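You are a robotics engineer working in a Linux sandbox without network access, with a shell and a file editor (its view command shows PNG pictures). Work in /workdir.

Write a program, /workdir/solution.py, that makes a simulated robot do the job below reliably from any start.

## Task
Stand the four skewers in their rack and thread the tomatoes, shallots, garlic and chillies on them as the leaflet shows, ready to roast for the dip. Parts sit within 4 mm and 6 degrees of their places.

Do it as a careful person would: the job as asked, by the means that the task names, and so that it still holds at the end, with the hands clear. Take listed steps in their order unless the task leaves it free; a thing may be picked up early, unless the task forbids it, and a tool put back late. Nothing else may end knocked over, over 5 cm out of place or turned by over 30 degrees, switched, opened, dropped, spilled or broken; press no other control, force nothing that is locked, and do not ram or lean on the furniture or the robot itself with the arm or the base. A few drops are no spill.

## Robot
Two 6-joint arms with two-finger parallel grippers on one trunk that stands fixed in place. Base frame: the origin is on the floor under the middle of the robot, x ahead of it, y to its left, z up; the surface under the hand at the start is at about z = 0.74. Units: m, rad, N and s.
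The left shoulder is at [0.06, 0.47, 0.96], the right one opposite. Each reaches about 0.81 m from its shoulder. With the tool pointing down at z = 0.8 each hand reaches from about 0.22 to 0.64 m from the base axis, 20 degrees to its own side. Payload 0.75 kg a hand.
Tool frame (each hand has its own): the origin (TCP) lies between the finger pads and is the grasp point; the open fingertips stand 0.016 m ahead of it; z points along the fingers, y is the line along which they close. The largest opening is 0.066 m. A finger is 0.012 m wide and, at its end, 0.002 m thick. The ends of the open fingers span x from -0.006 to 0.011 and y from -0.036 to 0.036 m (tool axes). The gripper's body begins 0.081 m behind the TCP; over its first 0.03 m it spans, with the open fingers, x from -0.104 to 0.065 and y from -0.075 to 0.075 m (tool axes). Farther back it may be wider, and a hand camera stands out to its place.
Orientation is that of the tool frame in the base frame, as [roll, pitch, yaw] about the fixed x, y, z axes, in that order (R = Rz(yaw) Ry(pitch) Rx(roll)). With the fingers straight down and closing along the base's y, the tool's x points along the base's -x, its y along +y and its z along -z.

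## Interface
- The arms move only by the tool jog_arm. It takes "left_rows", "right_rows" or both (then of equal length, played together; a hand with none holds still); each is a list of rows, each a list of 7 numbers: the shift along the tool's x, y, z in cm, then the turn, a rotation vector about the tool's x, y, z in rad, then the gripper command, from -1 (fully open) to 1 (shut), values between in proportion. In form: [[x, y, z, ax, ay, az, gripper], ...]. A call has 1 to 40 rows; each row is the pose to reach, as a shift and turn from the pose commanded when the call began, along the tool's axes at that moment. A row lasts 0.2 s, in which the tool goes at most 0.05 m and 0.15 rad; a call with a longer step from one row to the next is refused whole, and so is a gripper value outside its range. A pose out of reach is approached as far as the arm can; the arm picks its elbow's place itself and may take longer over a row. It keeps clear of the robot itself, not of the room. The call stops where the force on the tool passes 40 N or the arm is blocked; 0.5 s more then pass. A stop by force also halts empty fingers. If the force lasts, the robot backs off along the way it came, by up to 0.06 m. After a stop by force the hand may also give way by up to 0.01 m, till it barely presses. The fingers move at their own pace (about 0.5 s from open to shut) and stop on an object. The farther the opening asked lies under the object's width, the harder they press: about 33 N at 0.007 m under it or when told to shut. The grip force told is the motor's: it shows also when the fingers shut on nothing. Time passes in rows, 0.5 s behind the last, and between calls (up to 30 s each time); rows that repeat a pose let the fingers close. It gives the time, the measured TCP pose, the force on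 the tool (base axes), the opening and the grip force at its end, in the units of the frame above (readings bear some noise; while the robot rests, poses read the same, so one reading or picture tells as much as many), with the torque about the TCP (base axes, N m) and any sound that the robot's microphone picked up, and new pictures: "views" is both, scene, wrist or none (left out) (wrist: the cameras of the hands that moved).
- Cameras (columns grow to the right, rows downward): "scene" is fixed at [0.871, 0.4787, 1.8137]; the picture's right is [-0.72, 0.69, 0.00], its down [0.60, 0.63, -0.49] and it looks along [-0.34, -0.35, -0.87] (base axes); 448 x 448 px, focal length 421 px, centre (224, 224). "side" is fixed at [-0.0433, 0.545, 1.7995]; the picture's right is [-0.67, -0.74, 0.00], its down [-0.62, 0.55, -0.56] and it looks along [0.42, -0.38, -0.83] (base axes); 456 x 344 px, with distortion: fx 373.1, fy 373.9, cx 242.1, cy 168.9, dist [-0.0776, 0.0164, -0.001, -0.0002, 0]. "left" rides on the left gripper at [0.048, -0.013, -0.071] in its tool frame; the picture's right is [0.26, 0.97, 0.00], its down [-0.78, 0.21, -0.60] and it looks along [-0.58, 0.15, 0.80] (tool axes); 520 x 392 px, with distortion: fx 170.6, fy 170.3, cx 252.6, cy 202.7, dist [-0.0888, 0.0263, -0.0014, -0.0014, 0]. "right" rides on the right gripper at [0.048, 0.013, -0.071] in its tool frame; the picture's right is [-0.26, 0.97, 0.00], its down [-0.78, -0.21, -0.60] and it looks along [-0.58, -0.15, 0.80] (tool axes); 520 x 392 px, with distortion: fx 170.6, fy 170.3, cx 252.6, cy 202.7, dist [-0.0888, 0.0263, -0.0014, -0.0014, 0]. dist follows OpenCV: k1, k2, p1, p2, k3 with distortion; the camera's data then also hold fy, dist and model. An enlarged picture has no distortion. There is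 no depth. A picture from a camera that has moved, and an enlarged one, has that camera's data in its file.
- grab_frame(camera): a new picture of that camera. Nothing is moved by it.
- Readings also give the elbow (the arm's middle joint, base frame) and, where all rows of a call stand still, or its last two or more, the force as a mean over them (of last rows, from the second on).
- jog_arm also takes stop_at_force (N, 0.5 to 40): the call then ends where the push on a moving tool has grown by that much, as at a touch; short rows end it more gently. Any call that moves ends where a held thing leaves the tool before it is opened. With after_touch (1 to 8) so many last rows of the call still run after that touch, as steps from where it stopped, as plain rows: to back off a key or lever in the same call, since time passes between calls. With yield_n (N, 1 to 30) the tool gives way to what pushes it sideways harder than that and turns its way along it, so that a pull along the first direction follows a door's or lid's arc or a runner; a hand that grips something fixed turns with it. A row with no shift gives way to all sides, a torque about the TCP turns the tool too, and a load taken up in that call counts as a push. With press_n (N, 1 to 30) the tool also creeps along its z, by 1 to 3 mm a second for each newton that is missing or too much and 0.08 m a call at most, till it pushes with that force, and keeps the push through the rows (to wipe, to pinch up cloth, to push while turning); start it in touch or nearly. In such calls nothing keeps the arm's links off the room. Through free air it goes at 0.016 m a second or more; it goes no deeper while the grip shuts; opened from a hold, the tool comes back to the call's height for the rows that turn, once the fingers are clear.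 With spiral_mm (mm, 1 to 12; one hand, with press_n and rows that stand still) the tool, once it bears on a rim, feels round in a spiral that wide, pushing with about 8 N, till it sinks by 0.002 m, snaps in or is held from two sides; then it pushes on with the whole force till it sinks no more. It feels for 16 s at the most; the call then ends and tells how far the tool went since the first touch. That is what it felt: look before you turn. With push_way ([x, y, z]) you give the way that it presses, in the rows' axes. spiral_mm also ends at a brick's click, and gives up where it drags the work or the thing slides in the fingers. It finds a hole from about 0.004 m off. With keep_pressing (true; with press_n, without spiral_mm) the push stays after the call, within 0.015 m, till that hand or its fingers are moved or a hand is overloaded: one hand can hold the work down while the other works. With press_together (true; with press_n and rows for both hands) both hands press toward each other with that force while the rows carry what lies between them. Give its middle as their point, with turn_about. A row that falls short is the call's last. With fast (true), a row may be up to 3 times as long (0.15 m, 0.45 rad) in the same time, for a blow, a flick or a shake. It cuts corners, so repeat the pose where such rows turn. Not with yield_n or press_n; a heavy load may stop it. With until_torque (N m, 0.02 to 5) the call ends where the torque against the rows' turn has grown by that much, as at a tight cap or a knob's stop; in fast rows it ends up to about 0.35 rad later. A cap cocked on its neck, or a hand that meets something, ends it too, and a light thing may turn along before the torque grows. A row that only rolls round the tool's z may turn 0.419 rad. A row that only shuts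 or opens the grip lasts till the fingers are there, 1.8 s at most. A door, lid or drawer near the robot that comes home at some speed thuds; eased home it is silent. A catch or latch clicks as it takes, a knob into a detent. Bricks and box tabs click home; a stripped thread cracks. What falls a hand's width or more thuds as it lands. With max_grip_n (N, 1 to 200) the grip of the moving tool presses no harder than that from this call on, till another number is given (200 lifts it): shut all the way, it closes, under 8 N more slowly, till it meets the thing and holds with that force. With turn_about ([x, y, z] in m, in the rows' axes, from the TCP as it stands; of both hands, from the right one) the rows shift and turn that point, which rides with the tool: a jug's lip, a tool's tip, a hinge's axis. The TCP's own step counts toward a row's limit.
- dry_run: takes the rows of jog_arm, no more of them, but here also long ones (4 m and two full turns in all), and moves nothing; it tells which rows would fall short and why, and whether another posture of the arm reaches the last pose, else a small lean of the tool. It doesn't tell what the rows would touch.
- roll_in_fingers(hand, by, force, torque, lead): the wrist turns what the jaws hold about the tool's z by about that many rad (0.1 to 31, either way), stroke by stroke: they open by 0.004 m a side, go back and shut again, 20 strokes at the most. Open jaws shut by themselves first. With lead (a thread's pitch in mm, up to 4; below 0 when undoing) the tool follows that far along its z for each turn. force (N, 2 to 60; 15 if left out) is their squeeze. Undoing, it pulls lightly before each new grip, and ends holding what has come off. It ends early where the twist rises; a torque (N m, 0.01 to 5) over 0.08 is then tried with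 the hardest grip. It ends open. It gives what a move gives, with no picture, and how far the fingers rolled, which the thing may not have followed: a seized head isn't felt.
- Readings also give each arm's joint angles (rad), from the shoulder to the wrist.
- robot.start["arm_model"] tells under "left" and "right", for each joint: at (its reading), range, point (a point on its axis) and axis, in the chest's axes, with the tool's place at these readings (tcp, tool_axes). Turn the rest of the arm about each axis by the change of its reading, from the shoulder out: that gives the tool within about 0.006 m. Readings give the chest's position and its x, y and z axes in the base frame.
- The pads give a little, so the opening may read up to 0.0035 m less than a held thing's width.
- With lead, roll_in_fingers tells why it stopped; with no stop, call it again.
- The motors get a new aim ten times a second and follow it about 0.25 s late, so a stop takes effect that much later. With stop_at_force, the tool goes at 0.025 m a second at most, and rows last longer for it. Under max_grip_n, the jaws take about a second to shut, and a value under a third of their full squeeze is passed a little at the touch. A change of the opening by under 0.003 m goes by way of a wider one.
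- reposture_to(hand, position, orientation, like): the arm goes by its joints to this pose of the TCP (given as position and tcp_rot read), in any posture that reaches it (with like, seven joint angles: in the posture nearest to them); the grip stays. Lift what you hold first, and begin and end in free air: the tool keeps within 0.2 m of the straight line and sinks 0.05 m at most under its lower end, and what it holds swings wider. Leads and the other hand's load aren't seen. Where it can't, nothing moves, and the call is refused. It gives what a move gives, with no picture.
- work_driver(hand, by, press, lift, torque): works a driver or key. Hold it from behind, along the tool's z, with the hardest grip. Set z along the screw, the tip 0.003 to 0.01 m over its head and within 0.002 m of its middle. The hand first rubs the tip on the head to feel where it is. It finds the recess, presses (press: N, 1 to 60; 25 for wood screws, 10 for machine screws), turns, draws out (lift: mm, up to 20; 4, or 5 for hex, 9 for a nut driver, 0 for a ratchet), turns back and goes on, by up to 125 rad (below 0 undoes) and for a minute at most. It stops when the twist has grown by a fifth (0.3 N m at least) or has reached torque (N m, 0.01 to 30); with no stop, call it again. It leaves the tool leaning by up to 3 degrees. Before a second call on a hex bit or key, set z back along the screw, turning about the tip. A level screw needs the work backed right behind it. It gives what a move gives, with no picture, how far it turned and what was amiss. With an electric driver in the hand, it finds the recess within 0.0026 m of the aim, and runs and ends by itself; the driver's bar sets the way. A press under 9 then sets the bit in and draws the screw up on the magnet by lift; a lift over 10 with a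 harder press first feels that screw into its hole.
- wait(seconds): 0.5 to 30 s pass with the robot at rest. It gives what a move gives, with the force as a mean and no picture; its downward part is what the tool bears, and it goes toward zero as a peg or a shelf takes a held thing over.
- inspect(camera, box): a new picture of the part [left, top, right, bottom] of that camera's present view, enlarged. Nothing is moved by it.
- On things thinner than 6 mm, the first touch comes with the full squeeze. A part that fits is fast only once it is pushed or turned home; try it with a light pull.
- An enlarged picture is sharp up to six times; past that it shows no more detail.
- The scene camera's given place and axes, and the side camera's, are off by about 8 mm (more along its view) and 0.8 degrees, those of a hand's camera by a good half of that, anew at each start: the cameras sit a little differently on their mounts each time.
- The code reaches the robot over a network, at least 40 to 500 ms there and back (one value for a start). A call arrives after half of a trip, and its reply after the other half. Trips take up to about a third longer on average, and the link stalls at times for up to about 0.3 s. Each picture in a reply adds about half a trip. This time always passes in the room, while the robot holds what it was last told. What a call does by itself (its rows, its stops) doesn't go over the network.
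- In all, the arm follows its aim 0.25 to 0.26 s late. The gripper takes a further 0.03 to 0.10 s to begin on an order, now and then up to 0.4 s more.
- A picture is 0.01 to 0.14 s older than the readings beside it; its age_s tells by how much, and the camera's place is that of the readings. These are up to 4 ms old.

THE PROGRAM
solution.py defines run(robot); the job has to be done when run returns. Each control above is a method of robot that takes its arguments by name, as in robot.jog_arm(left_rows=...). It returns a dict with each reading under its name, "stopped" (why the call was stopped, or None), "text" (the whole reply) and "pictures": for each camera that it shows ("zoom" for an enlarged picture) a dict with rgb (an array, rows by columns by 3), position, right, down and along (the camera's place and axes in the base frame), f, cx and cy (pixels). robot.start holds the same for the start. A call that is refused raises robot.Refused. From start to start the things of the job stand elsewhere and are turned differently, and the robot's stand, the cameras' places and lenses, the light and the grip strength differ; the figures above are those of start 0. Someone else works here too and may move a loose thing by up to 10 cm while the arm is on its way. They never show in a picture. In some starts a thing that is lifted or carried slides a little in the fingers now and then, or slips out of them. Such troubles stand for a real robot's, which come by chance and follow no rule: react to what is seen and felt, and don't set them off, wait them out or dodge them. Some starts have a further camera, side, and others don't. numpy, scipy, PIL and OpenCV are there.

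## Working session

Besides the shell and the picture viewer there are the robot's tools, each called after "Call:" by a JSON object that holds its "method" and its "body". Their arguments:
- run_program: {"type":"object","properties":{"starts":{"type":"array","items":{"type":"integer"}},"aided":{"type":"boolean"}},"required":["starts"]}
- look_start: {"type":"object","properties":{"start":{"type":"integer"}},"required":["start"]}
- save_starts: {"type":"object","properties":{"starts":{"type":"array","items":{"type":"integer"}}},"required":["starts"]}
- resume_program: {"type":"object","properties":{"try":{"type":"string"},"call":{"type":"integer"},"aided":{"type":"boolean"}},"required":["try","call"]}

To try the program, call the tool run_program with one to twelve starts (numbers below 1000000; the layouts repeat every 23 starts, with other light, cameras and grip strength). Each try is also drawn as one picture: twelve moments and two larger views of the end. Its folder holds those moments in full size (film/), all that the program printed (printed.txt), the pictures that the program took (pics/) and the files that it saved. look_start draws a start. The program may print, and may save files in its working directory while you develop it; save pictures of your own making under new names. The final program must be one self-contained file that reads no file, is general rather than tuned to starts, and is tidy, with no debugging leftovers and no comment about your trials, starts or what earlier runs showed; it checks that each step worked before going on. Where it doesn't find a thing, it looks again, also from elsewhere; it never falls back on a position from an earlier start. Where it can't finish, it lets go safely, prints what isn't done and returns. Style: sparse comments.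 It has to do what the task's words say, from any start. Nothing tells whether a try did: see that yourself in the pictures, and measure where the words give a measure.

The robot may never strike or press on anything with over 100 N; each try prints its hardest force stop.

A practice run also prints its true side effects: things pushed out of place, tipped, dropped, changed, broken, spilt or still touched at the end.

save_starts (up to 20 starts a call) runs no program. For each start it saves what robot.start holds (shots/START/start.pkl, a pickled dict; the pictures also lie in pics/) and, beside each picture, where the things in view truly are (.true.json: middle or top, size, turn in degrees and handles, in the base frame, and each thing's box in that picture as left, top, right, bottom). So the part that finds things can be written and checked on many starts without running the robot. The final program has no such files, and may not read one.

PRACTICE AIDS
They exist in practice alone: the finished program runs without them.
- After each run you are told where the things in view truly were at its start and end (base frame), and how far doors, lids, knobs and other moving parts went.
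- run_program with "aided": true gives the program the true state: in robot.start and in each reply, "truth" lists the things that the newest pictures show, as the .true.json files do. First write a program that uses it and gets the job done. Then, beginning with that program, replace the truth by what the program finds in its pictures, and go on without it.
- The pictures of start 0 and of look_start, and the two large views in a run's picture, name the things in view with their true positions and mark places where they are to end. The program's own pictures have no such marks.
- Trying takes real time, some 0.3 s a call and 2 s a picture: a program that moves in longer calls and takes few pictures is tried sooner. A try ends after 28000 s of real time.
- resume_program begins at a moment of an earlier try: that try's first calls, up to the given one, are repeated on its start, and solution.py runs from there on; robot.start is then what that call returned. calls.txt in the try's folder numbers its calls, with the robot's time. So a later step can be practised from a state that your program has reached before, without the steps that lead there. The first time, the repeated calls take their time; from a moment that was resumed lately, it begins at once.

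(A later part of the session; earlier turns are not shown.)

Call:
{"method": "run_program", "body": {"starts": [8,9,10,11], "aided": true}}

```text
start 8: the program ran to its end; ended at 1101 s after 525 calls; force stops 0; side effects: none; picture: runs/017_start8/film.png
truly, at the start (base frame, m): skewer rack middle [0.477, 0.15, 0.756], turned -90.0 degrees; skewer middle [0.527, -0.08, 0.826], turned -90.0 degrees; skewer middle [0.527, -0.14, 0.826], turned -90.0 degrees; skewer middle [0.527, -0.2, 0.826], turned -90.0 degrees; skewer middle [0.527, -0.26, 0.826], turned -90.0 degrees; small tomato middle [0.368, 0.642, 0.756], turned -39.0 degrees; small tomato middle [0.597, 0.309, 0.756], turned 149.0 degrees; small tomato middle [0.357, 0.485, 0.761], turned 161.0 degrees; small tomato middle [0.597, 0.462, 0.761], turned -18.0 degrees; shallot middle [0.578, 0.691, 0.753], turned -174.0 degrees; shallot middle [0.419, 0.47, 0.758], turned -102.0 degrees; shallot middle [0.509, 0.662, 0.753], turned -159.0 degrees; shallot middle [0.31, 0.212, 0.753], turned 104.0 degrees; garlic clove middle [0.388, 0.31, 0.748], turned 171.0 degrees; garlic clove middle [0.292, 0.038, 0.748], turned 42.0 degrees; garlic clove middle [0.592, 0.082, 0.748], turned 76.0 degrees
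truly, at the end (base frame, m): skewer rack middle [0.477, 0.15, 0.756], turned -90.0 degrees; skewer middle [0.528, -0.079, 0.826], turned -90.0 degrees; skewer middle [0.528, -0.139, 0.826], turned -90.0 degrees; skewer middle [0.528, -0.199, 0.826], turned -90.0 degrees; skewer middle [0.527, -0.259, 0.826], turned -90.0 degrees; small tomato middle [0.368, 0.642, 0.756], turned -39.0 degrees; small tomato middle [0.597, 0.309, 0.756], turned 149.0 degrees; small tomato middle [0.369, 0.063, 0.756], turned 95.0 degrees; small tomato middle [0.597, 0.462, 0.761], turned -18.0 degrees; shallot middle [0.578, 0.691, 0.753], turned -174.0 degrees; shallot middle [0.39, -0.138, 0.758], turned -135.0 degrees; shallot middle [0.509, 0.662, 0.753], turned -159.0 degrees; shallot middle [0.31, 0.212, 0.753], turned 104.0 degrees; garlic clove middle [0.326, 0.006, 0.75], turned 3.0 degrees; garlic clove middle [0.371, 0.125, 0.748], turned 73.0 degrees; garlic clove middle [0.592, 0.082, 0.748], turned 76.0 degrees
cOK gOK gOK gOK tNO tOK sOK sOK cOK

start 9: the program ran to its end; ended at 284 s after 151 calls; force stops 0; side effects: none; picture: runs/017_start9/film.png
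truly, at the start (base frame, m): skewer rack middle [0.488, 0.023, 0.756], turned -88.0 degrees; skewer middle [0.527, -0.18, 0.826], turned -90.0 degrees; skewer middle [0.527, -0.24, 0.826], turned -90.0 degrees; skewer middle [0.527, -0.3, 0.826], turned -90.0 degrees; skewer middle [0.527, -0.36, 0.826], turned -90.0 degrees; small tomato middle [0.565, 0.575, 0.756], turned 88.0 degrees; small tomato middle [0.383, 0.169, 0.756], turned 95.0 degrees; small tomato middle [0.403, 0.367, 0.761], turned 41.0 degrees; small tomato middle [0.493, 0.334, 0.761], turned -171.0 degrees; shallot middle [0.434, 0.543, 0.753], turned -92.0 degrees; shallot middle [0.704, 0.419, 0.753], turned -33.0 degrees; shallot middle [0.684, 0.32, 0.753], turned 88.0 degrees; shallot middle [0.607, 0.142, 0.753], turned -54.0 degrees; garlic clove middle [0.566, 0.286, 0.753], turned -141.0 degrees; garlic clove middle [0.342, 0.096, 0.748], turned 147.0 degrees; garlic clove middle [0.331, 0.529, 0.748], turned -15.0 degrees
truly, at the end (base frame, m): skewer rack middle [0.488, 0.023, 0.756], turned -88.0 degrees; skewer middle [0.527, -0.18, 0.826], turned -90.0 degrees; skewer middle [0.527, -0.24, 0.826], turned -90.0 degrees; skewer middle [0.527, -0.3, 0.826], turned -90.0 degrees; skewer middle [0.527, -0.36, 0.826], turned -90.0 degrees; small tomato middle [0.565, 0.575, 0.756], turned 88.0 degrees; small tomato middle [0.383, 0.169, 0.756], turned 95.0 degrees; small tomato middle [0.403, 0.367, 0.761], turned 41.0 degrees; small tomato middle [0.493, 0.334, 0.761], turned -171.0 degrees; shallot middle [0.434, 0.543, 0.753], turned -92.0 degrees; shallot middle [0.704, 0.419, 0.753], turned -33.0 degrees; shallot middle [0.684, 0.32, 0.753], turned 88.0 degrees; shallot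 middle [0.607, 0.142, 0.753], turned -54.0 degrees; garlic clove middle [0.566, 0.286, 0.753], turned -141.0 degrees; garlic clove middle [0.342, 0.096, 0.748], turned 147.0 degrees; garlic clove middle [0.331, 0.529, 0.748], turned -15.0 degrees
 in g
    try: r = f(**kw)
             ~^^^^^^
           ~~~~~~~~~~~~^^
Refused: row 1 steps farther than a row can; nothing moved

start 10: the program ran to its end; ended at 580 s after 264 calls; force stops 0; side effects: sk garlic3 is still touched; sk garlic3 does not stay where it was left; picture: runs/017_start10/film.png
truly, at the start (base frame, m): skewer rack middle [0.612, 0.042, 0.756], turned -177.0 degrees; skewer middle [0.631, -0.219, 0.826], turned -95.0 degrees; skewer middle [0.626, -0.278, 0.826], turned -95.0 degrees; skewer middle [0.62, -0.338, 0.826], turned -95.0 degrees; skewer middle [0.615, -0.398, 0.826], turned -95.0 degrees; small tomato middle [0.514, 0.297, 0.761], turned -59.0 degrees; small tomato middle [0.408, 0.421, 0.761], turned -67.0 degrees; small tomato middle [0.676, 0.154, 0.756], turned -139.0 degrees; small tomato middle [0.57, 0.161, 0.756], turned -66.0 degrees; shallot middle [0.416, 0.022, 0.753], turned 123.0 degrees; shallot middle [0.433, 0.142, 0.753], turned -4.0 degrees; shallot middle [0.507, 0.167, 0.753], turned -169.0 degrees; shallot middle [0.527, 0.433, 0.758], turned 79.0 degrees; garlic clove middle [0.61, 0.319, 0.753], turned 52.0 degrees; garlic clove middle [0.735, 0.282, 0.748], turned -118.0 degrees; garlic clove middle [0.587, 0.498, 0.748], turned -108.0 degrees
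truly, at the end (base frame, m): skewer rack middle [0.612, 0.042, 0.756], turned -177.0 degrees; skewer middle [0.631, -0.219, 0.826], turned -95.0 degrees; skewer middle [0.626, -0.279, 0.826], turned -95.0 degrees; skewer middle [0.62, -0.338, 0.826], turned -95.0 degrees; skewer middle [0.615, -0.398, 0.826], turned -95.0 degrees; small tomato middle [0.514, 0.297, 0.761], turned -59.0 degrees; small tomato middle [0.408, 0.421, 0.761], turned -67.0 degrees; small tomato middle [0.676, 0.154, 0.756], turned -139.0 degrees; small tomato middle [0.57, 0.161, 0.756], turned -66.0 degrees; shallot middle [0.416, 0.022, 0.753], turned 123.0 degrees; shallot middle [0.433, 0.142, 0.753], turned -4.0 degrees; shallot middle [0.507, 0.167, 0.753], turned -169.0 degrees; shallot middle [0.527, 0.433, 0.758], turned 79.0 degrees; garlic clove middle [0.61, 0.319, 0.753], turned 52.0 degrees; garlic clove middle [0.735, 0.282, 0.748], turned -118.0 degrees; garlic clove middle [0.587, 0.498, 0.748], turned -108.0 degrees
 in g
    try: r = f(**kw)
             ~^^^^^^
           ~~~~~~~~~~~~^^
Refused: row 1 steps farther than a row can; nothing moved

start 11: the program ran to its end; ended at 904 s after 444 calls; force stops 0; side effects: none; picture: runs/017_start11/film.png
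truly, at the start (base frame, m): skewer rack middle [0.414, 0.072, 0.756], turned -85.0 degrees; skewer middle [0.497, -0.222, 0.826], turned -91.0 degrees; skewer middle [0.496, -0.282, 0.826], turned -91.0 degrees; skewer middle [0.495, -0.342, 0.826], turned -91.0 degrees; skewer middle [0.494, -0.402, 0.826], turned -91.0 degrees; small tomato middle [0.525, 0.565, 0.756], turned -37.0 degrees; small tomato middle [0.54, 0.184, 0.756], turned 127.0 degrees; small tomato middle [0.323, 0.366, 0.761], turned 24.0 degrees; small tomato middle [0.616, 0.069, 0.756], turned 80.0 degrees; shallot middle [0.388, 0.56, 0.753], turned -148.0 degrees; shallot middle [0.403, 0.344, 0.758], turned 4.0 degrees; shallot middle [0.325, 0.567, 0.753], turned -111.0 degrees; shallot middle [0.653, 0.473, 0.753], turned -57.0 degrees; garlic clove middle [0.466, 0.3, 0.753], turned 156.0 degrees; garlic clove middle [0.533, 0.431, 0.753], turned -130.0 degrees; garlic clove middle [0.287, 0.134, 0.748], turned 31.0 degrees
truly, at the end (base frame, m): skewer rack middle [0.414, 0.072, 0.756], turned -85.0 degrees; skewer middle [0.497, -0.222, 0.826], turned -91.0 degrees; skewer middle [0.496, -0.282, 0.826], turned -91.0 degrees; skewer middle [0.495, -0.342, 0.826], turned -91.0 degrees; skewer middle [0.494, -0.402, 0.826], turned -91.0 degrees; small tomato middle [0.525, 0.565, 0.756], turned -37.0 degrees; small tomato middle [0.54, 0.184, 0.756], turned 127.0 degrees; small tomato middle [0.323, 0.366, 0.761], turned 24.0 degrees; small tomato middle [0.616, 0.069, 0.756], turned 80.0 degrees; shallot middle [0.388, 0.56, 0.753], turned -148.0 degrees; shallot middle [0.403, 0.344, 0.758], turned 4.0 degrees; shallot middle [0.325, 0.567, 0.753], turned -111.0 degrees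; shallot middle [0.653, 0.473, 0.753], turned -57.0 degrees; garlic clove middle [0.466, 0.3, 0.753], turned 156.0 degrees; garlic clove middle [0.533, 0.431, 0.753], turned -130.0 degrees; garlic clove middle [0.287, 0.134, 0.748], turned 31.0 degrees
cOK
```

```bash
cd /workdir && ls runs | tail -20 && for s in 9 10; do echo "== $s"; tail -40 runs/017_start$s/log.txt | cut -c1-220; done
```

```text
013_start14
013_start3
014_start0
014_start14
014_start3
014_start5
015_start0
015_start14
015_start3
015_start5
016_start1
016_start2
016_start3
016_start4
016_start6
016_start7
017_start10
017_start11
017_start8
017_start9
== 9
  File "solution.py", line 2169, in run
    try: _run(rec)
         ~~~~^^^^^
  File "solution.py", line 2118, in run
    Job(robot).run()
    ~~~~~~~~~~~~~~^^
  File "solution.py", line 2200, in _exp
    self.fetch(t, None)
    ~~~~~~~~~~^^^^^^^^^
  File "solution.py", line 2004, in fetch
    if self.take(arm, thing, index, opening) and thing.socket is not None:
       ~~~~~~~~~^^^^^^^^^^^^^^^^^^^^^^^^^^^^
  File "solution.py", line 1820, in take
    if not self.approach(arm, thing, grip, opening):
           ~~~~~~~~~~~~~^^^^^^^^^^^^^^^^^^^^^^^^^^^
  File "solution.py", line 1806, in approach
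    self.look_from_above(arm, thing.point, thing.point[2] + 0.07, lifted(carry(planned, grip), lift))
    ~~~~~~~~~~~~~~~~~~~~^^^^^^^^^^^^^^^^^^^^^^^^^^^^^^^^^^^^^^^^^^^^^^^^^^^^^^^^^^^^^^^^^^^^^^^^^^^^^
  File "solution.py", line 1493, in look_from_above
    self.travel(arm, pose, None if arm.load else WIDEST)
    ~~~~~~~~~~~^^^^^^^^^^^^^^^^^^^^^^^^^^^^^^^^^^^^^^^^^
  File "solution.py", line 1475, in travel
    arm.follow(route(self.scene, arm, pose, max(arm.opening, arm.width)))
    ~~~~~~~~~~^^^^^^^^^^^^^^^^^^^^^^^^^^^^^^^^^^^^^^^^^^^^^^^^^^^^^^^^^^^
  File "solution.py", line 229, in follow
    self.send(aims[[*range(1, len(path)), -1]], **options)
    ~~~~~~~~~^^^^^^^^^^^^^^^^^^^^^^^^^^^^^^^^^^^^^^^^^^^^^
  File "solution.py", line 205, in send
    self.read(self.robot.jog_arm(**{self.side + '_rows': rows.tolist()}, **options))
              ~~~~~~~~~~~~~~~~~~^^^^^^^^^^^^^^^^^^^^^^^^^^^^^^^^^^^^^^^^^^^^^^^^^^^
  File "solution.py", line 2157, in g
    try: r = f(**kw)
             ~^^^^^^
           ~~~~~~~~~~~~^^
Refused: row 1 steps farther than a row can; nothing moved

== 10
246     ~spot chilli 0.94/176 (1.0 1.0) x1.019 [5.9 11.0 -2.1] [-81.8 37.4 -4.8]
246 RESULT chilli [-0.0 -0.0 -1.0] want [0.0 1.0 0.0] got [-0.0 -0.0 -1.0] NO
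249     ~spot garlic 0.96/80 (1.0 0.9) x0.994 [-0.1 0.6 0.6] [-0.2 -0.2 0.1]
249 garlic [0.449 0.348 0.753] None left [0 0] False 5.5 547.3
253     ~spot garlic 0.99/80 (1.0 1.0) x0.993 [-0.1 -1.4 -0.3] [0 0 -0.6]
257   shut -0.759 20.3 20.4 [-0.723 -0.0257 -0.533]
258     ~grasp garlic 1.00/64 (1.0 1.0) x0.991 [0.4 -0.4 -0.1] [-0.9 -1.1 0.0]
259   righting [0.0 48.0 15.7] [0.392 -0.04 0.75] 4.7
Traceback (most recent call last):
  File "solution.py", line 2169, in run
    try: _run(rec)
         ~~~~^^^^^
  File "solution.py", line 2118, in run
    Job(robot).run()
    ~~~~~~~~~~~~~~^^
  File "solution.py", line 2202, in _exp
    self.deliver(self.active)
    ~~~~~~~~~~~~^^^^^^^^^^^^^
  File "solution.py", line 2021, in deliver
    self.set_upright(arm, side, keep_off)
    ~~~~~~~~~~~~~~~~^^^^^^^^^^^^^^^^^^^^^
  File "solution.py", line 1868, in set_upright
    arm.set_opening(arm.width + 0.008)
    ~~~~~~~~~~~~~~~^^^^^^^^^^^^^^^^^^^
  File "solution.py", line 284, in set_opening
    self.send([self.slack()] * (3 if opening else 6), **options)
    ~~~~~~~~~^^^^^^^^^^^^^^^^^^^^^^^^^^^^^^^^^^^^^^^^^^^^^^^^^^^
  File "solution.py", line 205, in send
    self.read(self.robot.jog_arm(**{self.side + '_rows': rows.tolist()}, **options))
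              ~~~~~~~~~~~~~~~~~~^^^^^^^^^^^^^^^^^^^^^^^^^^^^^^^^^^^^^^^^^^^^^^^^^^^
  File "solution.py", line 2157, in g
    try: r = f(**kw)
             ~^^^^^^
Refused: row 1 steps farther than a row can; nothing moved
```

```bash
cd /workdir && cat parts/10_kin.py parts/20_arm.py && cat dev/exp1.py dev/rec.py
```

```text
from collections import namedtuple
from copy import copy
from functools import cached_property

import cv2
import numpy as np
from scipy.optimize import least_squares, linear_sum_assignment
from scipy.spatial import ConvexHull
from scipy.spatial.transform import Rotation

rad = np.radians
UP = np.array([0.0, 0.0, 1.0])
Pose = namedtuple('Pose', 'point axes')


class Trouble(Exception):
    """A step did not work out."""


class BadHold(Trouble):
    """The load has to be gripped afresh."""


def norm(v):
    return np.linalg.norm(v, axis=-1)


def unit(v):
    return v / norm(v)[..., None]


def wrap(angle, period=2 * np.pi):
    return (angle + period / 2) % period - period / 2


def heading(angle):
    return np.stack([np.cos(angle), np.sin(angle), np.zeros_like(angle)], -1)


def rot(axis, angle):
    angle = np.asarray(angle, float)
    i, j = (axis + 1) % 3, (axis + 2) % 3
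    m = np.zeros(angle.shape + (3, 3))
    m[..., axis, axis] = 1
    m[..., i, i] = m[..., j, j] = np.cos(angle)
    m[..., j, i] = np.sin(angle)
    m[..., i, j] = -np.sin(angle)
    return m


def expm(vector):
    return Rotation.from_rotvec(vector).as_matrix()


def logm(matrix):
    return Rotation.from_matrix(matrix).as_rotvec()


def yaw_of(axes):
    return np.arctan2(axes[1, 0] - axes[0, 1], axes[0, 0] + axes[1, 1])


def tool_axes(azimuth, tilt, lean=0.0):
    """Fingers down, tipped towards the azimuth by tilt and across it by lean."""
    return rot(2, azimuth) @ rot(0, lean) @ rot(1, np.pi - np.asarray(tilt))


def carry(frame, pose):
    """A pose given in a frame, in that frame's parent."""
    return Pose(frame[0] + (frame[1] @ pose[0][..., None])[..., 0], frame[1] @ pose[1])


def invert(pose):
    back = np.swapaxes(pose[1], -1, -2)
    return Pose(-(back @ pose[0][..., None])[..., 0], back)


def lifted(pose, height):
    return Pose(pose[0] + np.asarray(height)[..., None] * UP, pose[1])


# Arm kinematics, from the shoulder.
UPPER_ARM, FOREARM, HAND, BEND = 0.3059, 0.300, 0.1997, 0.1963
JOINT_MIN = np.array([-3.04, -1.80, 0.24, -3.04, 0.03, -3.04])
JOINT_MAX = np.array([3.04, 1.218, 3.09, 3.04, 2.19, 3.04])
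JOINT_SPARE = np.array([0.1, 0.04, 0.45, 0.1, 0.2, 0.1])


def forward(q):
    waist = rot(2, q[..., 0])
    fore = waist @ rot(1, q[..., 1] + q[..., 2])
    axes = fore @ rot(2, q[..., 3]) @ rot(1, q[..., 4]) @ rot(2, q[..., 5])
    upper = waist @ rot(1, q[..., 1] + BEND)
    return upper[..., 2] * UPPER_ARM + fore[..., 2] * FOREARM + axes[..., 2] * HAND, axes


def inverse(point, axes):
    wrist = point - HAND * axes[..., 2]
    waist = np.arctan2(wrist[..., 1], wrist[..., 0])
    cosine = (norm(wrist) ** 2 - UPPER_ARM ** 2 - FOREARM ** 2) / (2 * UPPER_ARM * FOREARM)
    elbow = np.arccos(np.clip(cosine, -1, 1))
    upper = np.arctan2(norm(wrist[..., :2]), wrist[..., 2]) - np.arctan2(
        FOREARM * np.sin(elbow), UPPER_ARM + FOREARM * np.cos(elbow))
    m = np.swapaxes(rot(2, waist) @ rot(1, upper + elbow), -1, -2) @ axes
    return np.stack([waist, upper - BEND, elbow + BEND, np.arctan2(m[..., 1, 2], m[..., 0, 2]),
                     np.arccos(np.clip(m[..., 2, 2], -1, 1)), np.arctan2(m[..., 2, 1], -m[..., 2, 0])], -1)


# Joint friction and sag, in rad at a typical load.
FRICTION = np.array([3.0, 17.0, 8.0, 3.0, 3.8, 3.5]) / 1000
SAG = np.array([0.0, -21.5, -7.0, 0.0, 0.0, 0.0]) / 1000
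WIDEST = 0.0661
FINGERTIP = np.array([0.009, 0.0, 0.0146])


def joint_loads(q):
    elbow = UPPER_ARM * np.sin(q[..., 1] + BEND)
    fore = FOREARM * np.sin(q[..., 1] + q[..., 2])
    tip = norm(forward(q)[0][..., :2])
    loads = np.ones(q.shape)
    loads[..., 1] = (2.5 * elbow + 1.5 * fore + tip) / 1.225
    loads[..., 2] = (1.5 * fore + tip - elbow) / 0.75
    return loads


class Arm:
    """One arm. Poses are true ones: its errors are learnt by calibrate()."""

    def __init__(self, robot, side):
        self.robot, self.side = robot, side
        start = robot.start
        self.base = np.array(start['arm_model'][side]['point'][1]) + start['chest position']
        self.errors = np.zeros(15)
        self.white = np.zeros(2)
        self.lag_error = np.zeros((2, 6))
        self.opening = WIDEST
        self.load = self.hold = None
        self.read(start)
        self.sent = self.q.copy()
        picture = start['pictures'][side]
        point, axes = forward(self.q)
        self.mount = axes.T @ (picture['position'] - point - self.base), axes.T @ picture_axes(picture)

    def read(self, reply):
        self.reply = reply
        axes = Rotation.from_euler('xyz', reply[self.side + '_tcp_rot']).as_matrix()
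        self.q = inverse(np.array(reply[self.side + '_position']) - self.base, axes)
        self.width = reply[self.side + '_grip_width']
        self.holds(self.load, self.hold)

    def holds(self, thing, hold):
        self.load, self.hold = thing, hold
        if thing:
            thing.pose = carry(self.pose(), hold)

    def lose(self):
        self.load.lost = True
        self.holds(None, None)

    def pose(self, q=None):
        point, axes = forward((self.q if q is None else q) + self.errors[:6])
        return Pose(point + self.base + self.errors[6:9], axes)

    def joints(self, point, axes):
        return inverse(point - self.base - self.errors[6:9], axes) - self.errors[:6]

    def eye(self):
        """The camera's place and axes in the tool frame."""
        return self.mount[0] + self.errors[9:12], expm(self.errors[12:]) @ self.mount[1]

    def spare(self, point, axes):
        """How far the pose lies inside the joint ranges; 1 is comfortable, 0 the limit."""
        q = self.joints(point, axes)
        return (np.minimum(q - JOINT_MIN, JOINT_MAX - q) / JOINT_SPARE).min(-1)

    def slack(self):
        """The aim that puts no push on the joints, so that they don't creep."""
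        return self.q + SAG * joint_loads(self.q)

    def resync(self):
        """Makes the robot's command a known one again."""
        point, axes = forward(self.slack())
        self.sent = inverse(point, axes)
        try:
            self.read(self.robot.reposture_to(
                hand=self.side, position=(point + self.base).tolist(),
                orientation=Rotation.from_matrix(axes).as_euler('xyz').tolist(),
                like=list(self.reply[self.side + '_joint angles'])))
        except self.robot.Refused:
            self.sent = self.q.copy()

    def send(self, aims, **options):
        """Plays joint aims as rows."""
        path = [self.sent]
        for aim in np.clip(aims, JOINT_MIN, JOINT_MAX):
            (a, b), (first, second) = forward(np.array([path[-1], aim]))
            count = int(max(norm(b - a) / 0.042, norm(logm(first.T @ second)) / 0.135)) + 1
            path.extend(np.linspace(path[-1], aim, count + 1)[1:])
        grip = float(np.clip(1 - 2 * self.opening / WIDEST, -1, 1))
        for k in range(0, len(path) - 1, 40):
            part = np.array(path[k:k + 41])
            points, axes = forward(part)
            rows = np.c_[100 * (points[1:] - points[0]) @ axes[0], logm(axes[0].T @ axes[1:]),
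                         np.full(len(part) - 1, grip)]
            self.read(self.robot.jog_arm(**{self.side + '_rows': rows.tolist()}, **options))
            self.sent = part[-1]
            stopped = self.reply['stopped']
            slipped = self.load and ('left the tool' in (stopped or '') or self.width < self.load.kind.thinnest)
            if slipped:
                self.lose()
            if stopped:
                self.resync()
            if stopped or slipped:
                raise Trouble(stopped or 'the %s hand lost its load' % self.side)

    def follow(self, path, **options):
        """Moves along joint readings, leading each joint by its friction."""
        path = np.vstack([self.q, path])
        if path[-1, 2] < min(JOINT_MIN[2] + 0.03, path[0, 2]):
            raise Trouble('a place is out of reach of the %s hand' % self.side)
        way = np.zeros(path.shape)
        for k in range(1, len(path)):
            ahead = path[min(k + 1, len(path) - 1)] - path[k - 1]
            way[k] = np.clip(way[k - 1] + ahead / 0.0015, -1, 1)
        loads = joint_loads(path)
        lead = loads * SAG + np.abs(loads) * FRICTION * way
        learnt = np.maximum(way, 0) * self.lag_error[1] + np.maximum(-way, 0) * self.lag_error[0]
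        aims = path + lead + learnt
        self.send(aims[[*range(1, len(path)), -1]], **options)
        moved = (np.abs(way[-1]) == 1) & (way[-1] * (self.q - path[0]) > 0.001)
        for joint in np.flatnonzero(moved):
            seen = np.clip(self.sent[joint] - self.q[joint] - lead[-1, joint], -0.012, 0.012)
            row = self.lag_error[int(way[-1, joint] > 0)]
            row[joint] += 0.4 * (seen - row[joint])

    def line(self, point, axes, step=0.03, start=None):
        """Joint path along a straight line."""
        start, start_axes = start or self.pose()
        turn = logm(start_axes.T @ axes)
        count = int(max(norm(point - start) / step, norm(turn) / 0.1)) + 1
        t = np.linspace(0, 1, count + 1)[1:, None]
        return self.joints(start + t * (point - start), start_axes @ expm(t * turn))

    def move(self, point, axes, step=0.03, **options):
        self.follow(self.line(point, axes, step), **options)

    def settle(self, pose, tolerance, height, tip=np.zeros(3), tries=6):
        """Corrects until tip, a point on the tool, is that near its place, across and in height."""
        def misses(q):
            point, axes = self.pose(q)
            gap = (pose.point + pose.axes @ tip - point - axes @ tip) / [tolerance, tolerance, height]
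            return np.r_[gap, logm(pose.axes @ axes.T) / 0.025]

        def size(miss):
            return max(norm(miss[:2]), abs(miss[2]), norm(miss[3:]))

        for attempt in range(tries):
            miss = misses(self.q)
            if size(miss) < 1:
                return True
            slopes = np.array([miss - misses(self.q + 1e-5 * e) for e in np.eye(6)]).T / 1e-5
            # The shoulder and the elbow stick the most, so they are used last.
            for joints in ([0, 3, 4, 5], [0, 2, 3, 4, 5], [0, 1, 2, 3, 4, 5]):
                step = np.zeros(6)
                system = np.r_[slopes[:, joints] * [[3], [3], [1], [1], [1], [1]], 10 * np.eye(len(joints))]
                step[joints] = np.linalg.lstsq(system, np.r_[miss * [3, 3, 1, 1, 1, 1], step[joints]], rcond=None)[0]
                if size(miss - slopes @ step) < 0.7:
                    break
            if norm(miss[:3] * [tolerance, tolerance, height]) > 0.012:
                self.move(*pose, step=0.012)
            else:
                self.follow([self.q + step])
        return size(misses(self.q)) < 1

    def lower(self, pose, step=0.008):
        """Goes down to a pose, the last bit in short moves so as not to overshoot."""
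        for share in (0.004, 0, 0):
            if self.pose().point[2] - pose.point[2] > share + 0.0012:
                self.move(*lifted(pose, share), step=step)
        return self.pose().point[2] - pose.point[2]

    def set_opening(self, opening, **options):
        self.opening = min(opening, WIDEST)
        self.send([self.slack()] * (3 if opening else 6), **options)

    def look(self, point=None, span=0.1):
        """A picture; with a point, enlarged to show that span around it."""
        if point is None:
            return View(self, self.robot.grab_frame(camera=self.side)['pictures'][self.side])
        whole = View(self, self.robot.start['pictures'][self.side])
        ring = whole.project(point + span / 2 * heading(np.arange(8) * np.pi / 4) @ whole.axes.T)
        low, high = ring.min(0), ring.max(0)
        half = whole.size / 2 * np.clip(((high - low) / whole.size).max(), 1 / 6, 1)
        middle = np.clip((low + high) / 2, half, whole.size - half)
        box = np.round(np.r_[middle - half, middle + half]).astype(int).tolist()
        return View(self, self.robot.inspect(camera=self.side, box=box)['pictures']['zoom'])

_next = Thing.next_up
Thing.next_up = lambda s: getattr(s, 'forced', None) if getattr(s, 'forced', None) is not None else _next(s)
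def _exp(self):
    self.survey(np.zeros(3))
    sc = self.scene
    for n, kind in enumerate((CHILLI, GARLIC, TOMATO, SHALLOT, CHILLI, GARLIC)):
        things = sorted(sc.loose(kind), key=lambda t: min(norm(t.point - a.base) for a in self.arms) + getattr(t, 'used', 0))
        t = things[0]; t.used = 1
        plan = [[0, 1.0 - 2 * (n > 3), 0]] + [[0, 0, -1.0]] * kind.pointed * (n < 4)
        for step in range(9):
            try:
                if t.lost:
                    self.search(t)
                    if t.lost: break
                t.forced = None
                arm = self.nearest_arm(t.point)
                if step == 0 or not t.tipped:
                    self.look_from_above(arm, t.point, t.point[2] + 0.07); self.spot(arm, t)
                if plan and t.pose.axes[2] @ plan[0] > 0.7: plan.pop(0)
                if plan and step < 5 and abs(t.pose.axes[2] @ plan[0]) < 0.7:
                    t.forced = np.array(plan[0]); t.tipped = True
                    if not kind.pointed: plan.pop(0)
                elif not t.tipped: break
                before, want = t.pose.axes[2].copy(), t.next_up()
                self.fetch(t, None)
                if self.active.load:
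                    self.deliver(self.active)
                    note('RESULT', kind.name, before.round(1), 'want', want, 'got', t.pose.axes[2].round(1), 'OK' if t.pose.axes[2] @ want > 0.9 else 'NO')
            except Trouble as e:
                note('TROUBLE', e); self.back_off()
                if self.active.load: self.release(self.active)
        t.forced = None
        if self.arms[0].reply['clock'] > 900: break
    print(' '.join(x.split()[2][0] + x[-2:] for x in TEXT if 'RESULT' in x))
Job.run = _exp


# ---- dev only ----
import pickle as _pk, traceback as _tb
LOG = []
TEXT = []
def _fmt(x):
    if isinstance(x, (float, np.floating)): return '%.3g' % x if abs(x) < 1 else '%.1f' % x
    if isinstance(x, np.ndarray): return '[' + ' '.join(_fmt(float(v)) if np.abs(x).max() < 1 else '%.1f' % v for v in x.ravel()) + ']'
    return str(x)
def note(*a):
    TEXT.append('%d ' % (len(_REC[0].calls) - 1) + ' '.join(_fmt(x) for x in a))
def trace(tag, result, before):
    note('    ~' + tag, '%.2f/%d' % (result.score, result.count), '(%s) x%.3f' % (' '.join('%.1f' % v for v in result.scores[:2]), result.size), np.round((result.point - before[0]) * 1000, 1) + 0.0, np.round(np.degrees(logm(result.axes @ before[1].T)), 1) + 0.0)
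    LOG.append((tag, len(_REC[0].calls) - 1, tuple(result), tuple(before)))
def audit(thing):
    truth = next((c[2]['truth'] for c in _REC[0].calls[::-1] if isinstance(c[2], dict) and c[2].get('truth')), [])
    c = thing.point + (0.081 * thing.pose.axes[:, 2] if thing.kind is SKEWER else 0)
    ts = [t for t in truth if thing.kind.name in t['name'] and 'rack' not in t['name'] and norm(np.array(t['centre']) - c) < 0.03]
    if ts:
        t = min(ts, key=lambda t: norm(np.array(t['centre']) - c))
        TEXT[-1] += ' | vs true %s yaw %.0f tilt %.0f/%d' % (np.round((c - t['centre']) * 1000).astype(int), np.degrees(wrap(yaw_of(thing.pose.axes) - rad(t['yaw']), thing.kind.period or 1e-9)), np.degrees(np.arccos(min(thing.pose.axes[2, 2], 1))), t['tilt'])
def _strip(r):
    if not isinstance(r, dict): return r
    o = dict(r)
    if o.get('pictures'): o['pictures'] = {k: {a: b for a, b in v.items() if a != 'rgb'} for k, v in o['pictures'].items()}
    return o
def _by():
    import sys
    f = sys._getframe(2); n = []
    while f and len(n) < 7: n.append(f.f_code.co_name); f = f.f_back
    return n
class _Rec:
    def __init__(s, robot):
        s._r = robot; s.start = robot.start; s.Refused = robot.Refused; s.calls = [('start', {}, _strip(robot.start))]
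    def __getattr__(s, name):
        f = getattr(s._r, name)
        def g(**kw):
            try: r = f(**kw)
            except s.Refused as e:
                s.calls.append((name, kw, 'refused: %s' % e)); raise
            s.calls.append((name, dict(kw, _by=_by()), _strip(r))); return r
        return g
def _plain(x):
    if isinstance(x, (tuple, list)): return [_plain(v) for v in x]
    return x
_run = run
_REC = [None]
def run(robot):
    rec = _REC[0] = _Rec(robot)
    try: _run(rec)
    except Exception:
        TEXT.append(_tb.format_exc()); print(_tb.format_exc()[-300:])
    finally:
        if not getattr(robot, 'replay', None) is True:
            _pk.dump((rec.calls, _plain(LOG)), open('rec.pkl', 'wb')); open('log.txt', 'w').write('\n'.join(TEXT) + '\n')
```

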